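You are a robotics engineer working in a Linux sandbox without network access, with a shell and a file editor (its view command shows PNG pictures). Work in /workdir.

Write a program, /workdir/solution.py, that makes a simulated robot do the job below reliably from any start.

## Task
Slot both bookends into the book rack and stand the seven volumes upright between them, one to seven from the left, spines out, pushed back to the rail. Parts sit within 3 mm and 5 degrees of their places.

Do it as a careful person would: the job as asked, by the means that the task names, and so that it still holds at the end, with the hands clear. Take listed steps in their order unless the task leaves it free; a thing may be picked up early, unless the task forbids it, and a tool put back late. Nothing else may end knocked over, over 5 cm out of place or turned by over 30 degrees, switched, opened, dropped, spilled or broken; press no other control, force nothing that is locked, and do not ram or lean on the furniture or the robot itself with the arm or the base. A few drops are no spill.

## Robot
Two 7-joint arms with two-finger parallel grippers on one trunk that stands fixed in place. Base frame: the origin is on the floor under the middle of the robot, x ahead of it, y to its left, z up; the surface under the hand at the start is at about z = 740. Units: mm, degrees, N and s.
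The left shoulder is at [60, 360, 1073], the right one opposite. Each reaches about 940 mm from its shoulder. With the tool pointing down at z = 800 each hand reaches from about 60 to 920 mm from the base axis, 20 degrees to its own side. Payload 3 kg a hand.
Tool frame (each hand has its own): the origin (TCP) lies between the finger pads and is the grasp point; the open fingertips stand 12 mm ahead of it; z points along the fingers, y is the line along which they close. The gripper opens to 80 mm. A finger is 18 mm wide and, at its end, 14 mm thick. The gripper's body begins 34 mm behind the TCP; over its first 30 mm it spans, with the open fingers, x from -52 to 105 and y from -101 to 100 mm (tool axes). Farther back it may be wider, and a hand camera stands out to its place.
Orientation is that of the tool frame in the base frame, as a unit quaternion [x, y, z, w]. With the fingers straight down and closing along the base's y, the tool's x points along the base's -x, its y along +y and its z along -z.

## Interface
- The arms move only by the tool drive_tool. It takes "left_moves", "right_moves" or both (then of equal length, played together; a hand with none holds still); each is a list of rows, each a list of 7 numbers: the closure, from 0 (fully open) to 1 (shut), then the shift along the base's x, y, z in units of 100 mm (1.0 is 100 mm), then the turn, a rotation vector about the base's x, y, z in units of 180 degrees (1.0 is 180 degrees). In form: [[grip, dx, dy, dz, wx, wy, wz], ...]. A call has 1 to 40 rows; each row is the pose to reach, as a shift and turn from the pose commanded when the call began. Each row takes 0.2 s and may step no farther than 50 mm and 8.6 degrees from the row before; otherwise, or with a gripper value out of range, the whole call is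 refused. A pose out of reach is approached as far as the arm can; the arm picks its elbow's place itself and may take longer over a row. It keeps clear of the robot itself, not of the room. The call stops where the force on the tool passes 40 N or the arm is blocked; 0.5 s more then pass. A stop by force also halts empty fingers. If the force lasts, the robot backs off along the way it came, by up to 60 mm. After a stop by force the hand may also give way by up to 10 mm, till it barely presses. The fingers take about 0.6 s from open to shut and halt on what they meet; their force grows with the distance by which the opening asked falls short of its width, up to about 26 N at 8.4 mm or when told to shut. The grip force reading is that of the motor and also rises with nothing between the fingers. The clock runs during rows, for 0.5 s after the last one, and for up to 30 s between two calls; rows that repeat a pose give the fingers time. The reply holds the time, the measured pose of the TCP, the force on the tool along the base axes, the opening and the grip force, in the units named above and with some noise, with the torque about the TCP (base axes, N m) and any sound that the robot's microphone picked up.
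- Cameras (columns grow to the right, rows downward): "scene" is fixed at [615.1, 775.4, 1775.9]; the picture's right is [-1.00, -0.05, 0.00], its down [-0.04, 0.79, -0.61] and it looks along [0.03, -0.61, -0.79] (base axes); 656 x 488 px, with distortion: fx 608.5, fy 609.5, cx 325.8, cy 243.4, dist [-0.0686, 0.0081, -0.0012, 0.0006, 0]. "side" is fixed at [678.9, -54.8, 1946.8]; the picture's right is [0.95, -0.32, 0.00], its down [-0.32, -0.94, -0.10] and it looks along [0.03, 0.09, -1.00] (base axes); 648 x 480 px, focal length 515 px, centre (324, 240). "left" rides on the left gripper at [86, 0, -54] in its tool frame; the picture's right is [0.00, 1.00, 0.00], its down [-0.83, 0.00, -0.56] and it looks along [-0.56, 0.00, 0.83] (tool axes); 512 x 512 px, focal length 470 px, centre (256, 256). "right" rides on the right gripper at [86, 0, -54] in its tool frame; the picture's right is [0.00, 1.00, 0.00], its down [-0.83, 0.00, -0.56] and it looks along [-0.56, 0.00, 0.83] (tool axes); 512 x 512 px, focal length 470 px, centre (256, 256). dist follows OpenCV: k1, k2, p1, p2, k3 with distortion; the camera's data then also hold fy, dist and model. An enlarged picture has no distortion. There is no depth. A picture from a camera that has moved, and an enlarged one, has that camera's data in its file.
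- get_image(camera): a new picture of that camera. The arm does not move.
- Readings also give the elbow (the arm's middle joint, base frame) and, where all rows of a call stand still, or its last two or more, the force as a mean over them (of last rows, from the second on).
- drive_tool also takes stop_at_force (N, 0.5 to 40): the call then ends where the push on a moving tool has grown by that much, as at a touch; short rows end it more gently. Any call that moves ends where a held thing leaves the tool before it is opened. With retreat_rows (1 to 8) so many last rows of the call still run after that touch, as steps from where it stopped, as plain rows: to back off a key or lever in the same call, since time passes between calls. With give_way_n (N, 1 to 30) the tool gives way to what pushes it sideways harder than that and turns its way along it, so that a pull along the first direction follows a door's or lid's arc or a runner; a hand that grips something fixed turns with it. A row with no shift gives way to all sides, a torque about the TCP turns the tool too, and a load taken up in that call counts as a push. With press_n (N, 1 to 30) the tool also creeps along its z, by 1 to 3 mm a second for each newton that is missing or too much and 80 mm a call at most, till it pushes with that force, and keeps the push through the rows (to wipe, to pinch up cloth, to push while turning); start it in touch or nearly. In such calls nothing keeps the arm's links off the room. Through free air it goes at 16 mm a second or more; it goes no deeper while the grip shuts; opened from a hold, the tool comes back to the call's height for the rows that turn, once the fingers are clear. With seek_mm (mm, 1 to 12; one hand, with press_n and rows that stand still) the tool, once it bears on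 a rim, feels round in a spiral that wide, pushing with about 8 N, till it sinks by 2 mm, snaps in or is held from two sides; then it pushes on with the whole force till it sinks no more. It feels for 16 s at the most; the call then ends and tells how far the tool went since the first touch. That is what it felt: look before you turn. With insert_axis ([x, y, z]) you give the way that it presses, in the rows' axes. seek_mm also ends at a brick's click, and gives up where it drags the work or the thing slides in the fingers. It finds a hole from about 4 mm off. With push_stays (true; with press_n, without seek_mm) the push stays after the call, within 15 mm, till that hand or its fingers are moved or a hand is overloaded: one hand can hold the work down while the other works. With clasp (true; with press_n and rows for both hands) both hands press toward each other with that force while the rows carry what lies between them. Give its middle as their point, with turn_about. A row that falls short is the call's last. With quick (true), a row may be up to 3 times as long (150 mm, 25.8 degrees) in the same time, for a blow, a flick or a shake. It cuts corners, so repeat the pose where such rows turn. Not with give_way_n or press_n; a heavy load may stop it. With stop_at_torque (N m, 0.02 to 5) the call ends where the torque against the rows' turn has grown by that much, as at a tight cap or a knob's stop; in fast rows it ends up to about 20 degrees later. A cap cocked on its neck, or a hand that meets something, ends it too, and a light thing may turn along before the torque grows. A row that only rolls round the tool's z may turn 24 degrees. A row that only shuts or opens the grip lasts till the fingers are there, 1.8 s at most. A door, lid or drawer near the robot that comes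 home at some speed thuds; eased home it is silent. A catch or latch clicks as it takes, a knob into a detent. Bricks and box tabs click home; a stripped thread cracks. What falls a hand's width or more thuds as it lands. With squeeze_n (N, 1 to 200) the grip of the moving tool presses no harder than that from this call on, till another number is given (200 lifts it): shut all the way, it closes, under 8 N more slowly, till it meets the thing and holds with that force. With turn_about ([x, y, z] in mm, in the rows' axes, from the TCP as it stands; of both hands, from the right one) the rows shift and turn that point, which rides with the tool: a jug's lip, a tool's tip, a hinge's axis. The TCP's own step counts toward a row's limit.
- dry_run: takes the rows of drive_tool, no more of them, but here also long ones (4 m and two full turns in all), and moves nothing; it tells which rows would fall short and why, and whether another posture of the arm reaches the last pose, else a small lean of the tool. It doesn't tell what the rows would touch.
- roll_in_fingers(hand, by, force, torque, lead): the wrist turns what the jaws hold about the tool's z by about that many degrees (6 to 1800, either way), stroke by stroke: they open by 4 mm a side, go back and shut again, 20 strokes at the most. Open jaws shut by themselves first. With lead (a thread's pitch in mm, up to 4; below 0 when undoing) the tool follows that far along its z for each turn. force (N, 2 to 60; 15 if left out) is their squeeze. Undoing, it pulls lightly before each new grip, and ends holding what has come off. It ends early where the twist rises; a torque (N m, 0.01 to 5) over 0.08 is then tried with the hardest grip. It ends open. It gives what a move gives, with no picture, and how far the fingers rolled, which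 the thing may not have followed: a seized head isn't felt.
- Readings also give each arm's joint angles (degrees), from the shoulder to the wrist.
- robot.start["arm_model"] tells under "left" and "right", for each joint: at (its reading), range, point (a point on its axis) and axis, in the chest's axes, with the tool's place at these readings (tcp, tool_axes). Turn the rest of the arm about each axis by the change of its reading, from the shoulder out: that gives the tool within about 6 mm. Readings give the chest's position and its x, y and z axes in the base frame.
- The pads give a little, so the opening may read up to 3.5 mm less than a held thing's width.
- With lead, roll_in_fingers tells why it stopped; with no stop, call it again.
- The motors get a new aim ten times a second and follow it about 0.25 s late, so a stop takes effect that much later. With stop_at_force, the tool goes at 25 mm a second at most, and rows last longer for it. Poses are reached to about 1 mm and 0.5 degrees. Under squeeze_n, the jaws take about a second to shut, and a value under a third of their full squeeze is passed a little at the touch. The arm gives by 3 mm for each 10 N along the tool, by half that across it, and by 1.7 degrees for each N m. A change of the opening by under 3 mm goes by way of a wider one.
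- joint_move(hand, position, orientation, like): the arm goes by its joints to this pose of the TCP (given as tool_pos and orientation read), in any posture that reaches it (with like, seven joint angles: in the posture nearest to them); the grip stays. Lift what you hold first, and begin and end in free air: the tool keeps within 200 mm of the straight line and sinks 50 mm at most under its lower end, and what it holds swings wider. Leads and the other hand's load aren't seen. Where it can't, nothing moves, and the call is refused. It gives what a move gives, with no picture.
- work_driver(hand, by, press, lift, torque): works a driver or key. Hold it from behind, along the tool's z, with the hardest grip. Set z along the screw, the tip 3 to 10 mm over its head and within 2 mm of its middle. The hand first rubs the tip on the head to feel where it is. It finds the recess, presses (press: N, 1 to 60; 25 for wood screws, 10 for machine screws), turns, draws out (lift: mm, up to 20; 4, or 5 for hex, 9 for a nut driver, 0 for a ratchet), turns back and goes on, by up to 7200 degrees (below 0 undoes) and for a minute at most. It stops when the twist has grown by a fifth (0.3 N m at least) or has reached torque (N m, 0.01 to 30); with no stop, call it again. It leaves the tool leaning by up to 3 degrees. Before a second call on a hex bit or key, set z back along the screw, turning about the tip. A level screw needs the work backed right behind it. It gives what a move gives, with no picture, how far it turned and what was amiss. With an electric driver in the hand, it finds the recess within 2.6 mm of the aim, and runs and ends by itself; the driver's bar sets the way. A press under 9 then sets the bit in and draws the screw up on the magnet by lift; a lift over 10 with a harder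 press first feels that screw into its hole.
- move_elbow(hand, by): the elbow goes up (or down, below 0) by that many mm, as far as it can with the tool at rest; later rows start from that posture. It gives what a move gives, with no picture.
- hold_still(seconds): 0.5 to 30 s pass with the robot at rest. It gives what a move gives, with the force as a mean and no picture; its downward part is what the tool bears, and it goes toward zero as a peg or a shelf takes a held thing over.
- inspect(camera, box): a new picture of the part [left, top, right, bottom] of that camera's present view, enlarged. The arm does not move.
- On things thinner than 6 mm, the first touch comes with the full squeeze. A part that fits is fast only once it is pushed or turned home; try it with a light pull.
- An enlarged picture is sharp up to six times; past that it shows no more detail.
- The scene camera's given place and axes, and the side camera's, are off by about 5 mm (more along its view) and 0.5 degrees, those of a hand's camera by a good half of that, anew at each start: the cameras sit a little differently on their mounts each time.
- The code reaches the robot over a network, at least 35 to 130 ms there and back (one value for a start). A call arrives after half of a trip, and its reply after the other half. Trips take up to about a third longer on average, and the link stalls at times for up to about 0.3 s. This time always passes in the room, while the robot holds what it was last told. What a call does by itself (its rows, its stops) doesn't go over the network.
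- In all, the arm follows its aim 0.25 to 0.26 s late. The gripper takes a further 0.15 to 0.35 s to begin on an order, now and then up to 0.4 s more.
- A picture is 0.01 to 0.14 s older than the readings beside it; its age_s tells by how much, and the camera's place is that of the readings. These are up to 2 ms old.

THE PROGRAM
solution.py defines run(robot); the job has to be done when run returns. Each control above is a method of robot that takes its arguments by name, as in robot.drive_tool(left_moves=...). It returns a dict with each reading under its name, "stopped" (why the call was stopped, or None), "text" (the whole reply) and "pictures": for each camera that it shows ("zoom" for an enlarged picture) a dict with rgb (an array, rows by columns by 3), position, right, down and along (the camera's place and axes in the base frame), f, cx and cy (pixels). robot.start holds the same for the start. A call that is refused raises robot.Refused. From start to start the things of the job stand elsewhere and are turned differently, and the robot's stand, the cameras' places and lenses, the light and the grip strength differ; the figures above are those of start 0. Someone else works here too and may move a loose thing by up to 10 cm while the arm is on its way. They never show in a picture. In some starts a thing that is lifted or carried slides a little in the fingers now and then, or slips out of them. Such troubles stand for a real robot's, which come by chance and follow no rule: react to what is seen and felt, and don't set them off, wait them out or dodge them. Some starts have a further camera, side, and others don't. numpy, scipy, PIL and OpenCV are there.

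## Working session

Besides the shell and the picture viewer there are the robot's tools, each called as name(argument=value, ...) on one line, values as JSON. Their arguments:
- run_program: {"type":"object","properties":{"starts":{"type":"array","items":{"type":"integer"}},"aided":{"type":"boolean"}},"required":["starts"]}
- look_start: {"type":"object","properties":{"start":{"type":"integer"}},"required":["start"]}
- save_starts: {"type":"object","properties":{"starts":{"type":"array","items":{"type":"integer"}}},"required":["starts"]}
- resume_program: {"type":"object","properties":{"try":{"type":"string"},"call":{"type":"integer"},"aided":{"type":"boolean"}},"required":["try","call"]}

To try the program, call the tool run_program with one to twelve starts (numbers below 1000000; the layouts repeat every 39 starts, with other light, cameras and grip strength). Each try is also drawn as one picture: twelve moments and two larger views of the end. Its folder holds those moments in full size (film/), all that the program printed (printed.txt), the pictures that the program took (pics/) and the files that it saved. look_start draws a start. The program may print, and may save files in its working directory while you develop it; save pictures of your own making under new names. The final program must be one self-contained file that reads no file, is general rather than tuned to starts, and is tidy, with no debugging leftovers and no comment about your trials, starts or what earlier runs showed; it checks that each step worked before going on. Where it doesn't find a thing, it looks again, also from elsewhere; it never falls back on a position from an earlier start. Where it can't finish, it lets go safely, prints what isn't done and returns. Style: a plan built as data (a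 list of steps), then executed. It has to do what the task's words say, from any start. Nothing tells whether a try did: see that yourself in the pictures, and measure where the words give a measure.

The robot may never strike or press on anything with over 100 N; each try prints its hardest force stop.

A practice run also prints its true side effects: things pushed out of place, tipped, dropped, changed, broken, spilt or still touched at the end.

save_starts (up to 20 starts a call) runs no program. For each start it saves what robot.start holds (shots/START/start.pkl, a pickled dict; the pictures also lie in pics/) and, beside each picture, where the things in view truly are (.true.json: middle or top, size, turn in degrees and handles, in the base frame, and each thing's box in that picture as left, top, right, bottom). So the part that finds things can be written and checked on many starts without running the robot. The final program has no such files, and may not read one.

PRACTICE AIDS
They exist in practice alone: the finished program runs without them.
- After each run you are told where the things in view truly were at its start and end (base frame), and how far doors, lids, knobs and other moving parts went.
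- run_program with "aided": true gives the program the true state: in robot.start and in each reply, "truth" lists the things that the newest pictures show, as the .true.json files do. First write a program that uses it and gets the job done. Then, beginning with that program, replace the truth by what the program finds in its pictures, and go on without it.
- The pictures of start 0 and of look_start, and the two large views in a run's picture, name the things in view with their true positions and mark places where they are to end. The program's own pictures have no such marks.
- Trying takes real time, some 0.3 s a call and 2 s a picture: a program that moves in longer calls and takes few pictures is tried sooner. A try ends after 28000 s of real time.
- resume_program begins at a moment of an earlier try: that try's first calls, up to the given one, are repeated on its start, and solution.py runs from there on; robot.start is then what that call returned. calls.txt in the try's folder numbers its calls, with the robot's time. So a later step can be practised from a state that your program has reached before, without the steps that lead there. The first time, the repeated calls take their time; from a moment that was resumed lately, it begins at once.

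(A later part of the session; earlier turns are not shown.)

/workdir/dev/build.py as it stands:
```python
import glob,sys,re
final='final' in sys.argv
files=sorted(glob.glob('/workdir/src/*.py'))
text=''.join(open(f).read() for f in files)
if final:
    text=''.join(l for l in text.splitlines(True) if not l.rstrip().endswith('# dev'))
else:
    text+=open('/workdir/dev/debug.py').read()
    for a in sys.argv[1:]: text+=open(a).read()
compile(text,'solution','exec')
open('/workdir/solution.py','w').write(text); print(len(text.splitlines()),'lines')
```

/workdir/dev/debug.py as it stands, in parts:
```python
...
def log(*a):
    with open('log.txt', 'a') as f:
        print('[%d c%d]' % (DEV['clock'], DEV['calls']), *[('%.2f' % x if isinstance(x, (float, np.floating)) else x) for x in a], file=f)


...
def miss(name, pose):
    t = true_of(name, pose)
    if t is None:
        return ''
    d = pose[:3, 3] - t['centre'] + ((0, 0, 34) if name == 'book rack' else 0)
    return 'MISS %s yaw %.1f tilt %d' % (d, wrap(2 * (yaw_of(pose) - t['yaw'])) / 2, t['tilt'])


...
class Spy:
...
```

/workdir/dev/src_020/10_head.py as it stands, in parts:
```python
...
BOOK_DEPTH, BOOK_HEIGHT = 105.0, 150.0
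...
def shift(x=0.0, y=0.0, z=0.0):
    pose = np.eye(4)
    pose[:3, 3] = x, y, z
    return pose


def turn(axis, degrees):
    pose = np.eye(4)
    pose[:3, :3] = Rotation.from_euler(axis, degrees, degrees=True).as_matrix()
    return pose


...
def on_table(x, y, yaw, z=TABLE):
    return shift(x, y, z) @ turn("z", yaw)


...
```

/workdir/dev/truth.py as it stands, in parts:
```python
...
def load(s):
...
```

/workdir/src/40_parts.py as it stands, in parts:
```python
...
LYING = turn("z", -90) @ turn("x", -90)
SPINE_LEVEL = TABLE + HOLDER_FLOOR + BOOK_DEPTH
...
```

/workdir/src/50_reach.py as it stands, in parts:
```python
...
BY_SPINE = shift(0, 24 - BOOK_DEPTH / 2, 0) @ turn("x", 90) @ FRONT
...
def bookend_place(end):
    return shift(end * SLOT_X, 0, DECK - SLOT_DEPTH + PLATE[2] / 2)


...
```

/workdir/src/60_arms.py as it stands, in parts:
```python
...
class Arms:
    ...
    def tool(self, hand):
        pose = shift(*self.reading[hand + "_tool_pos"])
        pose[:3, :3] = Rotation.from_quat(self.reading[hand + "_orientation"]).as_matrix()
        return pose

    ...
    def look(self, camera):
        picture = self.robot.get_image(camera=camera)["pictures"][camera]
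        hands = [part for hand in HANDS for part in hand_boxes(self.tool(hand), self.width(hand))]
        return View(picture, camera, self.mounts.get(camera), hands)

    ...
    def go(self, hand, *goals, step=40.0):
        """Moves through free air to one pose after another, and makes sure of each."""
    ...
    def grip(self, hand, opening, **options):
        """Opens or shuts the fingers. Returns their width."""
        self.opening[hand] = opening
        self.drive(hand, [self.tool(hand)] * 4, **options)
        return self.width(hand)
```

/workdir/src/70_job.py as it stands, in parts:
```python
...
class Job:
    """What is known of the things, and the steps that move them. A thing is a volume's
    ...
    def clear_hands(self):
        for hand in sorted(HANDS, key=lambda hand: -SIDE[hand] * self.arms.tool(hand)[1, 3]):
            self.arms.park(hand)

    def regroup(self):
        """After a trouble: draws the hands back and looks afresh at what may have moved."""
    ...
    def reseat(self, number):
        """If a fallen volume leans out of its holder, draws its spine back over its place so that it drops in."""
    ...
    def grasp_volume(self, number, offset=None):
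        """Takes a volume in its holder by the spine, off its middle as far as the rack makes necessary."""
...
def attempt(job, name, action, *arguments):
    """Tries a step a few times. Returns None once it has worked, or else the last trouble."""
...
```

```bash
cd /workdir
cd runs/021_start125; ls | head -20; tail -30 log.txt | cut -c1-200; sed -n 160,175p calls.txt | cut -c1-200; sed -n 160,175p replies.txt | cut -c1-200
```

```text
calls.txt
film
film.png
log.txt
pics
printed.txt
replies.txt
solution.py
truth_105.json
truth_11.json
truth_118.json
truth_124.json
truth_135.json
truth_138.json
truth_14.json
truth_144.json
truth_155.json
truth_158.json
truth_165.json
truth_170.json
[239 c118] == slot the right bookend
[248 c124] bookend right 28.33 MISS [0.6 1.7 0.4] yaw 0.0 tilt 1
[261 c130]   take right 0.20 2.10 [2.2, 1.6, 1.1] [0.2, -0.13, -0.08]
[269 c135]   rack [ 0.1  0.8 -0. ] 1.00 MISS [-0.5  0.4  0. ] yaw 0.1 tilt 0
[275 c138]   rack [-0.4 -0.3  0.1] 1.00 MISS [-0.9  0.7  0. ] yaw 0.2 tilt 0
[279 c139]   rest 2.40 [ 68.9 -50.2  28.3]
[284 c144]   tip -1.04 1.25 1.90 MISS [ 1.4  1.4 -0.2] yaw 0.3 tilt 0
[295 c148]    sink 4.72 [2.7, 0.9, -0.7] [0.02, -0.37, 0.06]
[298 c149]   insert 0 17.79 [-0.1, -0.2, -1.7] [0.03, -0.09, 0.03]
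[306 c155]   rack [ 0.2 -0.6 -0.1] 1.00 MISS [-1.5  0.5  0. ] yaw 0.1 tilt 0
[306 c155]   slotted 22.13 [-0.1 -1.5 -1.2] MISS [-2.8  1.1  0.5] yaw 0.1 tilt 0
[306 c155] == stand volume 1
[310 c158] volume 1 0.00 0.90 0.90 [0.9 0.7 0.2] MISS [-0.2  0.6  0.5] yaw 0.1 tilt 90
[317 c165]   again 0.97
[325 c167]   take 1 0.80 22.00 [-0.1, -0.3, -0.6] [-0.03, -0.01, -0.04]
[329 c169] STOP stopped in row 7 (right hand): the held thing left the tool; the commanded pose is now the measured one
[329 c169] TROUBLE the right hand was stopped: stopped in row 7 (right hand): the held thing left the tool; the commanded pose is now the measured one 
[361 c192] measure 6 [660.2  71.4 740.  -90. ] 0.97 MISS [-0.8  0.4  0. ] yaw 0.0 tilt 0 [-0.3  1.6  3.1  0.2 -0.   0.2] [-0.3 -1.1  0.  -0.3 -0.2 -0.3]
[443 c226] volumes 1 [ 739.3 -176.8] 2 [800.2 298.6] 3 [ 751.6 -120.5] 4 [ 709. -261.] 5 [787.9 345.9] 7 [811.7 251.2]
[455 c230] volume 1 0.00 0.84 0.84 [ 4.  -1.  -0.6] MISS [ 12.3  19.2 -12.5] yaw 0.6 tilt 90
[463 c238]   again 0.95
[465 c239]   take 1 39.61 0 [0.7, -0.8, 0.1] [-0.01, -0.04, -0.01]
[467 c241] TROUBLE the right hand did not get what it reached for 
[506 c269] measure 6 [660.   71.3 740.  -90. ] 0.95 MISS [-1.   0.3  0. ] yaw 0.0 tilt 0 [-0.3  1.6  3.1  0.2 -0.   0.2] [-0.3 -1.1  0.  -0.3 -0.2 -0.3]
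[506 c269] volumes
[512 c272] volume 1 0.00 0.85 0.85 [-0.2 -0.2 -0.1] MISS [ 12.1  19.  -12.5] yaw 0.5 tilt 90
[518 c278]   again 0.95
[521 c279]   take 1 37.40 0 [-1.2, -1.1, 1.4] [-0.04, -0.02, -0.01]
[523 c281] TROUBLE the right hand did not get what it reached for 
[523 c282] == let go
160 314.4 s drive_tool
161 315.2 s drive_tool
162 316.0 s drive_tool
163 316.8 s drive_tool
164 317.6 s drive_tool
165 317.7 s get_image
166 323.5 s drive_tool
167 325.3 s drive_tool
168 327.1 s drive_tool
169 329.1 s drive_tool
170 329.1 s get_image
171 332.1 s drive_tool
172 333.1 s drive_tool
173 334.4 s move_elbow
174 337.6 s drive_tool
175 338.6 s drive_tool
160 314.4 drive_tool  ('r', 4, [724.2, -214.9, 876.2], 'w', 26.6, 0.0, 'F', [-0.5, -0.2, -0.5], 'T', [-0.04, -0.02, -0.02]) 
161 315.2 drive_tool  ('r', 1, [724.3, -212.1, 876.0], 'w', 26.6, 0.0, 'F', [-0.6, 0.1, -1.5], 'T', [0.01, 0.02, 0.0]) 
162 316.0 drive_tool  ('r', 1, [723.4, -212.3, 877.1], 'w', 26.6, 0.1, 'F', [0.0, 0.3, 0.3], 'T', [-0.02, 0.01, -0.04]) 
163 316.8 drive_tool  ('r', 1, [723.6, -212.7, 877.0], 'w', 26.6, 0.0, 'F', [0.1, -0.3, 0.5], 'T', [0.0, 0.0, -0.01]) 
164 317.6 drive_tool  ('r', 1, [724.0, -213.3, 876.8], 'w', 26.6, 0.1, 'F', [-0.1, -0.2, -0.2], 'T', [0.04, -0.01, 0.01]) 
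165 None get_image right 
166 323.5 drive_tool  ('r', 24, [723.9, -213.4, 829.8], 'w', 26.6, 0.2, 'F', [-0.4, 2.0, 0.3], 'T', [0.02, -0.03, 0.03]) 
167 325.3 drive_tool  ('r', 4, [724.1, -213.5, 830.2], 'w', 22.0, 29.0, 'F', [-0.1, -0.3, -0.6], 'T', [-0.03, -0.01, -0.04]) 
168 327.1 drive_tool  ('r', 6, [724.5, -214.9, 870.2], 'w', 22.0, 29.2, 'F', [-0.1, -0.7, -2.1], 'T', [-0.01, 0.01, 0.02]) 
169 329.1 drive_tool  ('r', 8, [723.8, -214.9, 1008.2], 'w', 0.1, 22.8, 'F', [-0.3, -0.4, 1.8], 'T', [0.07, -0.06, 0.0]) stopped in row 7 (right hand): the held thing left the tool; the comma
170 None get_image scene 
171 332.1 drive_tool  ('r', 11, [396.9, -429.1, 1096.4], 'w', 0.1, 22.5, 'F', [0.2, 0.1, -0.3], 'T', [0.01, 0.0, 0.01]) 
172 333.1 drive_tool  ('r', 2, [400.7, -430.8, 1100.6], 'w', 0.1, 22.2, 'F', [-0.3, -0.4, 1.2], 'T', [-0.01, 0.01, 0.03]) 
173 334.4 move_elbow  
174 337.6 drive_tool  ('l', 13, [549.2, 33.6, 976.6], 'w', 79.4, 0.0, 'F', [-0.1, 0.9, 1.1], 'T', [-0.01, -0.02, 0.02]) 
175 338.6 drive_tool  ('l', 2, [548.8, 30.6, 977.9], 'w', 79.4, 0.1, 'F', [-0.3, 0.2, 0.5], 'T', [-0.01, 0.01, 0.0]) 
```

```bash
cd /workdir; head -30 runs/021_start125/log.txt | cut -c1-220; python - <<E
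import json
for n in (11,14,158,170):
    print(n,[(t['name'],t['centre'],t['yaw'],t['tilt']) for t in json.load(open(f'runs/021_start125/truth_{n}.json'))])
E
```

```text
[0 c0] == find the rack
[34 c23] measure 6 [759.5  69.5 740.  150.5] 0.99 MISS [-0.5  1.5  0. ] yaw 0.5 tilt 0 [ 0.8  1.3  3.   0.2 -0.1  0.1] [-0.8 -0.4  1.1 -0.3 -0.1 -0.3]
[34 c23] == find the volumes
[56 c31] volumes 1 [ 722.9 -214.1] 2 [799.6 298.6] 3 [ 750.8 -121.3] 4 [ 708.7 -261.1] 5 [787.9 346.1] 6 [ 736.9 -167.6] 7 [811.2 251.2]
[56 c31] == find the left bookend
[69 c35] bookend left 25.01 MISS [ 0.7 -0.2  0.5] yaw -0.1 tilt 1
[69 c35] == find the right bookend
[78 c40] bookend right 29.13 MISS [1.5 2.2 0.4] yaw 0.0 tilt 1
[78 c40] == set the rack within reach
[81 c45] move rack right lift [ 0. 61. 55.] [-0.2  0.  -1. ] [660.  70. 790. -90.]
[107 c51]   rail True 15.10 [0.1, 0.2, -12.8] [ 0.7  0.  -0.1]
[126 c54]   down True [659.6  70.4 741.5 -90.1] 14.60 [-0.4, -1.2, -2.7] [-0.18, -0.28, -0.06]
[165 c78] measure 6 [660.1  71.4 740.  -90. ] 0.99 MISS [-0.9  0.4  0. ] yaw 0.0 tilt 0 [-0.3  1.6  3.1  0.2 -0.   0.2] [-0.3 -1.1  0.  -0.3 -0.2 -0.3]
[165 c78] == make way for the hands
[165 c78] == slot the left bookend
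[178 c84] bookend left 25.16 MISS [ 0.6 -1.1  0.4] yaw -0.1 tilt 1
[190 c89]   take left 2.72 1.70 [0.7, 0.8, 0.0] [0.03, 0.03, 0.01]
[200 c96]   rack [-0.1  0.3 -0.1] 0.98 MISS [-0.6  0.4  0. ] yaw -0.1 tilt 0
[206 c99]   rack [-0.1 -0.3 -0.1] 0.98 MISS [-0.8  0.5  0. ] yaw -0.2 tilt 0
[209 c100]   rest 4.50 [-69.1 -49.6  28.1]
[214 c105]   tip -0.89 0.75 1.90 MISS [ 0.8  0.6 -0.2] yaw -0.1 tilt 0
[226 c110]    sink 4.52 [2.0, -0.2, -1.3] [0.0, -0.18, -0.02]
[230 c111]   insert 0 19.35 [1.1, 0.8, 1.4] [0.04, 0.03, -0.01]
[239 c118]   rack [ 0.1 -0.5  0.3] 1.00 MISS [-1.3  0.4  0. ] yaw 0.1 tilt 0
[239 c118]   slotted 26.44 [-1.   1.5  1. ] MISS [1.  1.9 0.5] yaw 0.1 tilt 0
[239 c118] == slot the right bookend
[248 c124] bookend right 28.33 MISS [0.6 1.7 0.4] yaw 0.0 tilt 1
[261 c130]   take right 0.20 2.10 [2.2, 1.6, 1.1] [0.2, -0.13, -0.08]
[269 c135]   rack [ 0.1  0.8 -0. ] 1.00 MISS [-0.5  0.4  0. ] yaw 0.1 tilt 0
[275 c138]   rack [-0.4 -0.3  0.1] 1.00 MISS [-0.9  0.7  0. ] yaw 0.2 tilt 0
11 [('book rack', [760.0, 68.0, 774.0], 150.0, 0), ('slot-in bookend', [777.0, 395.0, 830.0], -76.0, 1), ('teal volume', [789.0, 346.0, 800.0], -76.0, 90), ('orange volume', [801.0, 298.0, 800.0], -76.0, 90), ('purple volume', [813.0, 251.0, 800.0], -76.0, 90), ('yellow volume', [752.0, -121.0, 800.0], -107.0, 90), ('blue volume', [738.0, -167.0, 800.0], -107.0, 90), ('red volume', [724.0, -214.0, 800.0], -107.0, 90), ('green volume', [709.0, -261.0, 800.0], -107.0, 90), ('slot-in bookend', [694.0, -310.0, 830.0], -107.0, 1), ('small book holder', [795.0, 322.0, 755.0], -76.0, 0), ('long book holder', [724.0, -214.0, 755.0], -107.0, 0)]
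14 [('book rack', [760.0, 68.0, 774.0], 150.0, 0), ('slot-in bookend', [777.0, 395.0, 830.0], -76.0, 1), ('teal volume', [789.0, 346.0, 800.0], -76.0, 90), ('orange volume', [801.0, 298.0, 800.0], -76.0, 90), ('purple volume', [813.0, 251.0, 800.0], -76.0, 90), ('yellow volume', [752.0, -121.0, 800.0], -107.0, 90), ('blue volume', [738.0, -167.0, 800.0], -107.0, 90), ('red volume', [724.0, -214.0, 800.0], -107.0, 90), ('green volume', [709.0, -261.0, 800.0], -107.0, 90), ('slot-in bookend', [694.0, -310.0, 830.0], -107.0, 1), ('small book holder', [795.0, 322.0, 755.0], -76.0, 0)]Traceback (most recent call last):
  File "<stdin>", line 3, in <module>
KeyError: 'yaw'
```

```bash
cd /workdir; cat > dev/r1.py <<'E'


def run(robot):
    job = Job(Spy(robot))
    job.rack = on_table(660.1, 71.4, -90)
    job.rack_trail = [job.rack]
    xy = {1: (723.9, -213.5), 2: (799.6, 298.6), 3: (750.8, -121.3), 4: (708.7, -261.1), 5: (787.9, 346.1), 6: (736.9, -167.6), 7: (811.2, 251.2)}
    for n, (x, y) in xy.items():
        job.stored[n] = shift(x, y, SPINE_LEVEL - BOOK_DEPTH / 2) @ turn("z", 14 if y > 0 else -17) @ LYING
    job.sought = set()
    job.arms.mounts = {'left': np.array([-0.3, 1.6, 3.1, 0.2, 0, 0.2]), 'right': np.array([-0.3, -1.1, 0, -0.3, -0.2, -0.3])}
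    job.placed = {'left': bookend_place(-1), 'right': bookend_place(1)}
    job.stored['left'] = on_table(777, 395, -76, 830)
    job.stored['right'] = on_table(694, -310, -107, 830)
    job.held[1] = 'right', BY_SPINE
    job.arms.opening['right'] = 0
    job.regroup()
    job.arms.look('scene')
    print(attempt(job, 'stand 1', Job.stand_volume, 1))
    job.clear_hands()
E
python dev/build.py dev/r1.py
```

```text
1619 lines
```

resume_program(try="021_start125", call=170, aided=true)

```text
start 125: the program ran to its end; ended at 514 s after 94 calls; force stops 0; side effects: none; picture: runs/023_start125/film.png
truly, at the start (base frame, mm): book rack middle [760.0, 68.0, 774.0], turned 150.0 degrees; slot-in bookend middle [777.0, 395.0, 830.0], turned -76.0 degrees; teal volume middle [789.0, 346.0, 800.0], turned -76.0 degrees; orange volume middle [801.0, 298.0, 800.0], turned -76.0 degrees; purple volume middle [813.0, 251.0, 800.0], turned -76.0 degrees; yellow volume middle [752.0, -121.0, 800.0], turned -107.0 degrees; blue volume middle [738.0, -167.0, 800.0], turned -107.0 degrees; red volume middle [724.0, -214.0, 800.0], turned -107.0 degrees; green volume middle [709.0, -261.0, 800.0], turned -107.0 degrees; slot-in bookend middle [694.0, -310.0, 830.0], turned -107.0 degrees; long book holder middle [724.0, -214.0, 755.0], turned -107.0 degrees; book card middle [900.0, -205.0, 740.0]
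truly, at the end (base frame, mm): book rack middle [661.0, 71.0, 774.0], turned -90.0 degrees; slot-in bookend middle [660.0, 153.0, 830.0], turned -90.0 degrees; teal volume middle [789.0, 346.0, 800.0], turned -76.0 degrees; orange volume middle [801.0, 298.0, 800.0], turned -76.0 degrees; purple volume middle [813.0, 251.0, 800.0], turned -76.0 degrees; yellow volume middle [752.0, -121.0, 800.0], turned -107.0 degrees; blue volume middle [738.0, -168.0, 800.0], turned -107.0 degrees; red volume middle [662.0, 140.0, 843.0], turned -90.0 degrees; green volume middle [709.0, -261.0, 800.0], turned -107.0 degrees; slot-in bookend middle [662.0, -14.0, 830.0], turned -90.0 degrees
None
```

```bash
cd /workdir; cut -c1-200 runs/023_start125/log.txt
```

```text
[337 c6] reseat 1 0.89 0.12 0.00 MISS [-0.1  1.4  0.5] yaw 0.0 tilt 90
[369 c27] measure 6 [660.4  71.3 740.  -89.6] 0.96 MISS [-0.6  0.3  0. ] yaw 0.4 tilt 0 [-0.3  1.6  3.1  0.2  0.   0.2] [-0.3 -1.1  0.  -0.3 -0.2 -0.3]
[392 c39] volumes 1 [ 722.9 -215. ] 2 [800.  298.4] 3 [ 750.9 -121.3] 4 [ 708.5 -261.5] 5 [788.4 345.9] 6 [ 736.9 -168. ] 7 [811.6 251. ]
[392 c40] == stand 1
[405 c44] volume 1 0.00 0.90 0.90 [ 1.   1.1 -0.2] MISS [-0.1  1.   0.5] yaw 0.0 tilt 90
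[409 c47]   again 0.97
[416 c49]   take 1 6.17 21.80 [0.5, 1.9, 0.1] [0.12, -0.01, 0.11]
[433 c58]   hold 0.90 [ 0.2 -1.8  0.2  0.3] 21.90 MISS [ 0.1  1.1 -1.3] yaw 0.3 tilt 45
[446 c61]   take 1 0.33 21.60 [1.0, -0.2, -0.3] [-0.03, -0.04, -0.04]
[464 c69]   hold 0.96 [-0.1  1.1  0.3  0.3] 21.60 MISS [-0.1  0.2 -1.2] yaw 0.3 tilt 0
[464 c69]   rack [ 0.   0.1 -0. ] 1.00 MISS [-0.4  0.3  0. ] yaw 0.3 tilt 0
[485 c77]   down 7.60 [ 0.5 -1.2 -1.1] [-0.4, 0.6, 0.8] [0.01, 0.13, -0.03]
[498 c82]   push 2.17 [-1.4, -0.1, 0.6]
[499 c83]   push -0.33 [-0.3, 0.9, 0.5]
[501 c84]   push -0.36 [-5.1, 0.7, 1.3]
[507 c90]   rack [ 0.3 -0.1  0.2] 1.00 MISS [-0.5 -0.   0. ] yaw 0.6 tilt 0
[507 c90]   stands 1 0.96 [-0.  -0.3  0.1] MISS [-1.  0. -0.] yaw 0.6 tilt 0
```

```bash
cd /workdir; python - <<E
import json,glob
for f in sorted(glob.glob('runs/021_start125/truth_*.json'),key=lambda f:int(f.split('_')[-1][:-5])):
    n=int(f.split('_')[-1][:-5])
    if n>150: print(n,[(t['centre'],t.get('yaw'),t.get('tilt')) for t in json.load(open(f)) if t['name'][:3] in('red',)])
for f in sorted(glob.glob('runs/023_start125/truth_*.json'),key=lambda f:int(f.split('_')[-1][:-5]))[:3]:
    print(f,[(t['centre'],t.get('yaw'),t.get('tilt')) for t in json.load(open(f)) if t['name'][:3] in('red',)])
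E
head -12 runs/023_start125/replies.txt | cut -c1-200; head -3 runs/023_start125/calls.txt; sed -n 166,176p runs/023_start125/calls.txt
```

```text
155 [([724.0, -214.0, 800.0], -107.0, 90)]
158 [([724.0, -214.0, 800.0], -107.0, 90)]
165 [([724.0, -214.0, 800.0], -107.0, 90)]
170 [([731.0, -197.0, 813.0], -107.0, 90)]
176 [([731.0, -197.0, 813.0], -107.0, 90)]
179 [([731.0, -197.0, 813.0], -107.0, 90)]
182 [([731.0, -197.0, 813.0], -107.0, 90)]
188 [([731.0, -197.0, 813.0], -107.0, 90)]
190 [([731.0, -197.0, 813.0], -107.0, 90)]
192 [([731.0, -197.0, 813.0], -107.0, 90)]
198 [([731.0, -197.0, 813.0], -107.0, 90)]
204 [([731.0, -197.0, 813.0], -107.0, 90)]
210 [([731.0, -197.0, 813.0], -107.0, 90)]
216 [([731.0, -197.0, 813.0], -107.0, 90)]
221 [([731.0, -197.0, 813.0], -107.0, 90)]
226 [([731.0, -197.0, 813.0], -107.0, 90)]
230 [([731.0, -197.0, 813.0], -107.0, 90)]
238 [([731.0, -197.0, 813.0], -107.0, 90)]
242 [([731.0, -197.0, 813.0], -107.0, 90)]
251 [([731.0, -197.0, 813.0], -107.0, 90)]
254 [([731.0, -197.0, 813.0], -107.0, 90)]
257 [([731.0, -197.0, 813.0], -107.0, 90)]
263 [([731.0, -197.0, 813.0], -107.0, 90)]
266 [([731.0, -197.0, 813.0], -107.0, 90)]
269 [([731.0, -197.0, 813.0], -107.0, 90)]
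272 [([731.0, -197.0, 813.0], -107.0, 90)]
278 [([731.0, -197.0, 813.0], -107.0, 90)]
282 [([731.0, -197.0, 813.0], -107.0, 90)]
runs/023_start125/truth_6.json [([724.0, -215.0, 800.0], -107.0, 90)]
runs/023_start125/truth_11.json [([724.0, -215.0, 800.0], -107.0, 90)]
runs/023_start125/truth_14.json [([724.0, -215.0, 800.0], -107.0, 90)]
1 329.0 drive_tool  ('l', 2, [399.6, 430.7, 1100.1], 'w', 79.6, 0.0, 'F', [0.2, 0.0, 0.4], 'T', [0.0, -0.01, 0.0]) 
2 332.0 drive_tool  ('r', 12, [401.8, -430.8, 1099.9], 'w', 0.0, 22.5, 'F', [0.4, 1.1, -0.4], 'T', [0.02, 0.03, -0.01]) 
3 333.3 move_elbow  
4 336.4 drive_tool  ('r', 12, [703.9, -204.2, 964.5], 'w', 60.4, 0.1, 'F', [1.0, 0.5, 1.1], 'T', [0.0, 0.01, 0.01]) 
5 337.4 drive_tool  ('r', 2, [705.4, -209.4, 965.4], 'w', 60.4, 0.1, 'F', [0.1, -0.4, 0.2], 'T', [-0.01, -0.02, -0.01]) 
6 None get_image right 
7 341.4 drive_tool  ('r', 12, [398.6, -430.3, 1097.5], 'w', 60.4, 0.1, 'F', [0.6, 0.2, 0.0], 'T', [-0.01, 0.04, -0.02]) 
8 342.4 drive_tool  ('r', 2, [399.4, -431.4, 1101.1], 'w', 60.4, 0.0, 'F', [0.3, 0.4, -0.6], 'T', [-0.02, -0.01, 0.02]) 
9 345.8 drive_tool  ('l', 13, [549.3, 31.4, 980.0], 'w', 79.6, 0.1, 'F', [-0.3, -0.2, -0.9], 'T', [-0.01, 0.01, 0.03]) 
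10 346.7 drive_tool  ('l', 2, [550.0, 32.2, 976.8], 'w', 79.6, 0.1, 'F', [0.6, -0.3, 0.2], 'T', [0.01, -0.02, 0.0]) 
11 None get_image left 
12 349.2 drive_tool  ('l', 9, [557.7, 128.7, 975.5], 'w', 79.6, 0.0, 'F', [0.4, 0.9, -0.7], 'T', [0.01, 0.02, 0.04]) 
1 2.3 s drive_tool
2 3.3 s drive_tool
3 5.9 s drive_tool
166 322.3 s drive_tool
167 324.1 s drive_tool
168 325.9 s drive_tool
169 327.9 s drive_tool
170 327.9 s get_image
171 329.0 s drive_tool
172 332.0 s drive_tool
173 333.3 s move_elbow
174 336.4 s drive_tool
175 337.4 s drive_tool
176 337.5 s get_image
```

```bash
cd /workdir; python - <<'E'
s=open('dev/r1.py').read()
i=s.index("    job.held[1] =")
s=s[:i]+'''    arms = job.arms
    job.clear_hands()
    for number, aside, up, lean in ((1, 0, 60, 14), (1, -8, 40, -14), (1, 13, 30, 0), (6, 0, 50, 16), (5, 0, 50, -16)):
        log('## trial', number, aside, up, lean)
        place = job.stored[number]
        hand = job.grasp_volume(number, 0)
        place = job.stored[number]
        arms.go(hand, shift(z=up + 30) @ arms.tool(hand), step=8)
        goal = shift(z=up) @ place @ shift(aside, 52, 0) @ turn('z', -lean) @ shift(0, -52, 0) @ job.held[number][1]
        arms.go(hand, shift(z=30) @ goal, goal, step=8)
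        del job.held[number]
        arms.grip(hand, 60)
        arms.go(hand, shift(z=80) @ arms.tool(hand), step=12)
        job.clear_hands()
        arms.look('scene')
        log('dropped', miss(number, place))
        job.reseat(number)
        job.clear_hands()
        arms.look('scene')
        log('after', miss(number, place))
'''
open('dev/r2.py','w').write(s)
E
python dev/build.py dev/r2.py
```

```text
1633 lines
```

resume_program(try="021_start125", call=170, aided=true)

```text
start 125: the program ran to its end; ended at 588 s after 148 calls; force stops 0; side effects: none; picture: runs/024_start125/film.png
truly, at the start (base frame, mm): book rack middle [760.0, 68.0, 774.0], turned 150.0 degrees; slot-in bookend middle [777.0, 395.0, 830.0], turned -76.0 degrees; teal volume middle [789.0, 346.0, 800.0], turned -76.0 degrees; orange volume middle [801.0, 298.0, 800.0], turned -76.0 degrees; purple volume middle [813.0, 251.0, 800.0], turned -76.0 degrees; yellow volume middle [752.0, -121.0, 800.0], turned -107.0 degrees; blue volume middle [738.0, -167.0, 800.0], turned -107.0 degrees; red volume middle [724.0, -214.0, 800.0], turned -107.0 degrees; green volume middle [709.0, -261.0, 800.0], turned -107.0 degrees; slot-in bookend middle [694.0, -310.0, 830.0], turned -107.0 degrees; long book holder middle [724.0, -214.0, 755.0], turned -107.0 degrees; book card middle [900.0, -205.0, 740.0]
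truly, at the end (base frame, mm): book rack middle [661.0, 71.0, 774.0], turned -90.0 degrees; slot-in bookend middle [660.0, 153.0, 830.0], turned -90.0 degrees; teal volume middle [788.0, 345.0, 800.0], turned -76.0 degrees; orange volume middle [801.0, 298.0, 800.0], turned -76.0 degrees; purple volume middle [813.0, 251.0, 800.0], turned -76.0 degrees; yellow volume middle [751.0, -124.0, 800.0], turned -107.0 degrees; blue volume middle [736.0, -170.0, 800.0], turned -107.0 degrees; red volume middle [724.0, -218.0, 800.0], turned -108.0 degrees; green volume middle [707.0, -264.0, 800.0], turned -107.0 degrees; slot-in bookend middle [662.0, -14.0, 830.0], turned -90.0 degrees
truly, parts that move: workbook cover turns from 0 (shut) to 175 (open) degrees: -0 at the start, -0 to -0 on the way, -0 at the end; open book front half turns from 0 (shut) to 190 (open) degrees: 200.8 at the start, 200.8 to 200.8 on the way, 200.8 at the end; teal textbook cover turns from 0 (shut) to 175 (open) degrees: -0 at the start, -0 to -0 on the way, -0 at the end
```

```bash
cd /workdir; grep -v -e again -e "take" runs/024_start125/log.txt | cut -c1-200
```

```text
[333 c3] ## trial 1 0 60 14
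[337 c6] volume 1 0 0.90 0.90 [ 0.2 -0.1 -0.1] MISS [0.1 1.4 0.5] yaw -0.1 tilt 90
[367 c23] dropped MISS [0.1 0.4 0.5] yaw -0.1 tilt 90
[370 c25] reseat 1 0.89 -0.37 -0.38 MISS [-0.1  0.8  0.5] yaw -0.1 tilt 90
[375 c28] after MISS [0.1 0.4 0.5] yaw -0.1 tilt 90
[375 c28] ## trial 1 -8 40 -14
[379 c31] volume 1 0 0.90 0.90 [-0.4  0.7 -0.1] MISS [-0.3  1.1  0.5] yaw -0.1 tilt 90
[407 c46] dropped MISS [  5.7  18.1 -13.5] yaw -0.1 tilt 90
[412 c49] reseat 1 0.79 40.81 7.88 MISS [  1.2 -23.2 -13.5] yaw -0.8 tilt 90
[432 c58] reseat 1 0.89 -0.19 -0.06 MISS [-0.3  1.3  0.5] yaw -0.1 tilt 90
[437 c61] after MISS [-0.3  1.1  0.5] yaw -0.1 tilt 90
[437 c61] ## trial 1 13 30 0
[441 c64] volume 1 0 0.89 0.89 [0.  0.5 0.1] MISS [-0.3  1.5  0.5] yaw 0.0 tilt 90
[470 c80] dropped MISS [ -5.3 -12.5 -13.5] yaw 0.0 tilt 90
[474 c82] reseat 1 0.79 -36.50 9.25 MISS [ 14.2  19.7 -13.5] yaw 1.3 tilt 90
[498 c97] reseat 1 0.90 4.81 1.88 MISS [0.1 0.4 0.5] yaw 0.2 tilt 90
[504 c100] after MISS [-0.3  5.5  0.5] yaw 1.0 tilt 90
[504 c100] ## trial 6 0 50 16
[508 c103] volume 6 0 0.78 0.78 [-0.7 -3.2 -0.3] MISS [-0.8  1.2  0.5] yaw -0.2 tilt 90
[537 c119] dropped MISS [ 0.2 -0.8  0.5] yaw -0.2 tilt 90
[541 c122] reseat 6 0.78 -1.56 -0.75 MISS [-0.   0.9  0.5] yaw -0.1 tilt 90
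[546 c125] after MISS [ 0.2 -0.8  0.5] yaw -0.2 tilt 90
[546 c125] ## trial 5 0 50 -16
[550 c127] volume 5 0 0.88 0.88 [ 1.2  0.7 -0.1] MISS [0.1 0.8 0.5] yaw -0.1 tilt 90
[578 c142] dropped MISS [1.1 1.8 0.5] yaw -0.1 tilt 90
[582 c145] reseat 5 0.88 0.75 -0.94 MISS [0.4 0.8 0.5] yaw -0.3 tilt 90
[587 c148] after MISS [1.1 1.8 0.5] yaw -0.1 tilt 90
```

```bash
cd /workdir
python dev/build.py; cp solution.py dev/sol_025.py
```

```text
1599 lines
```

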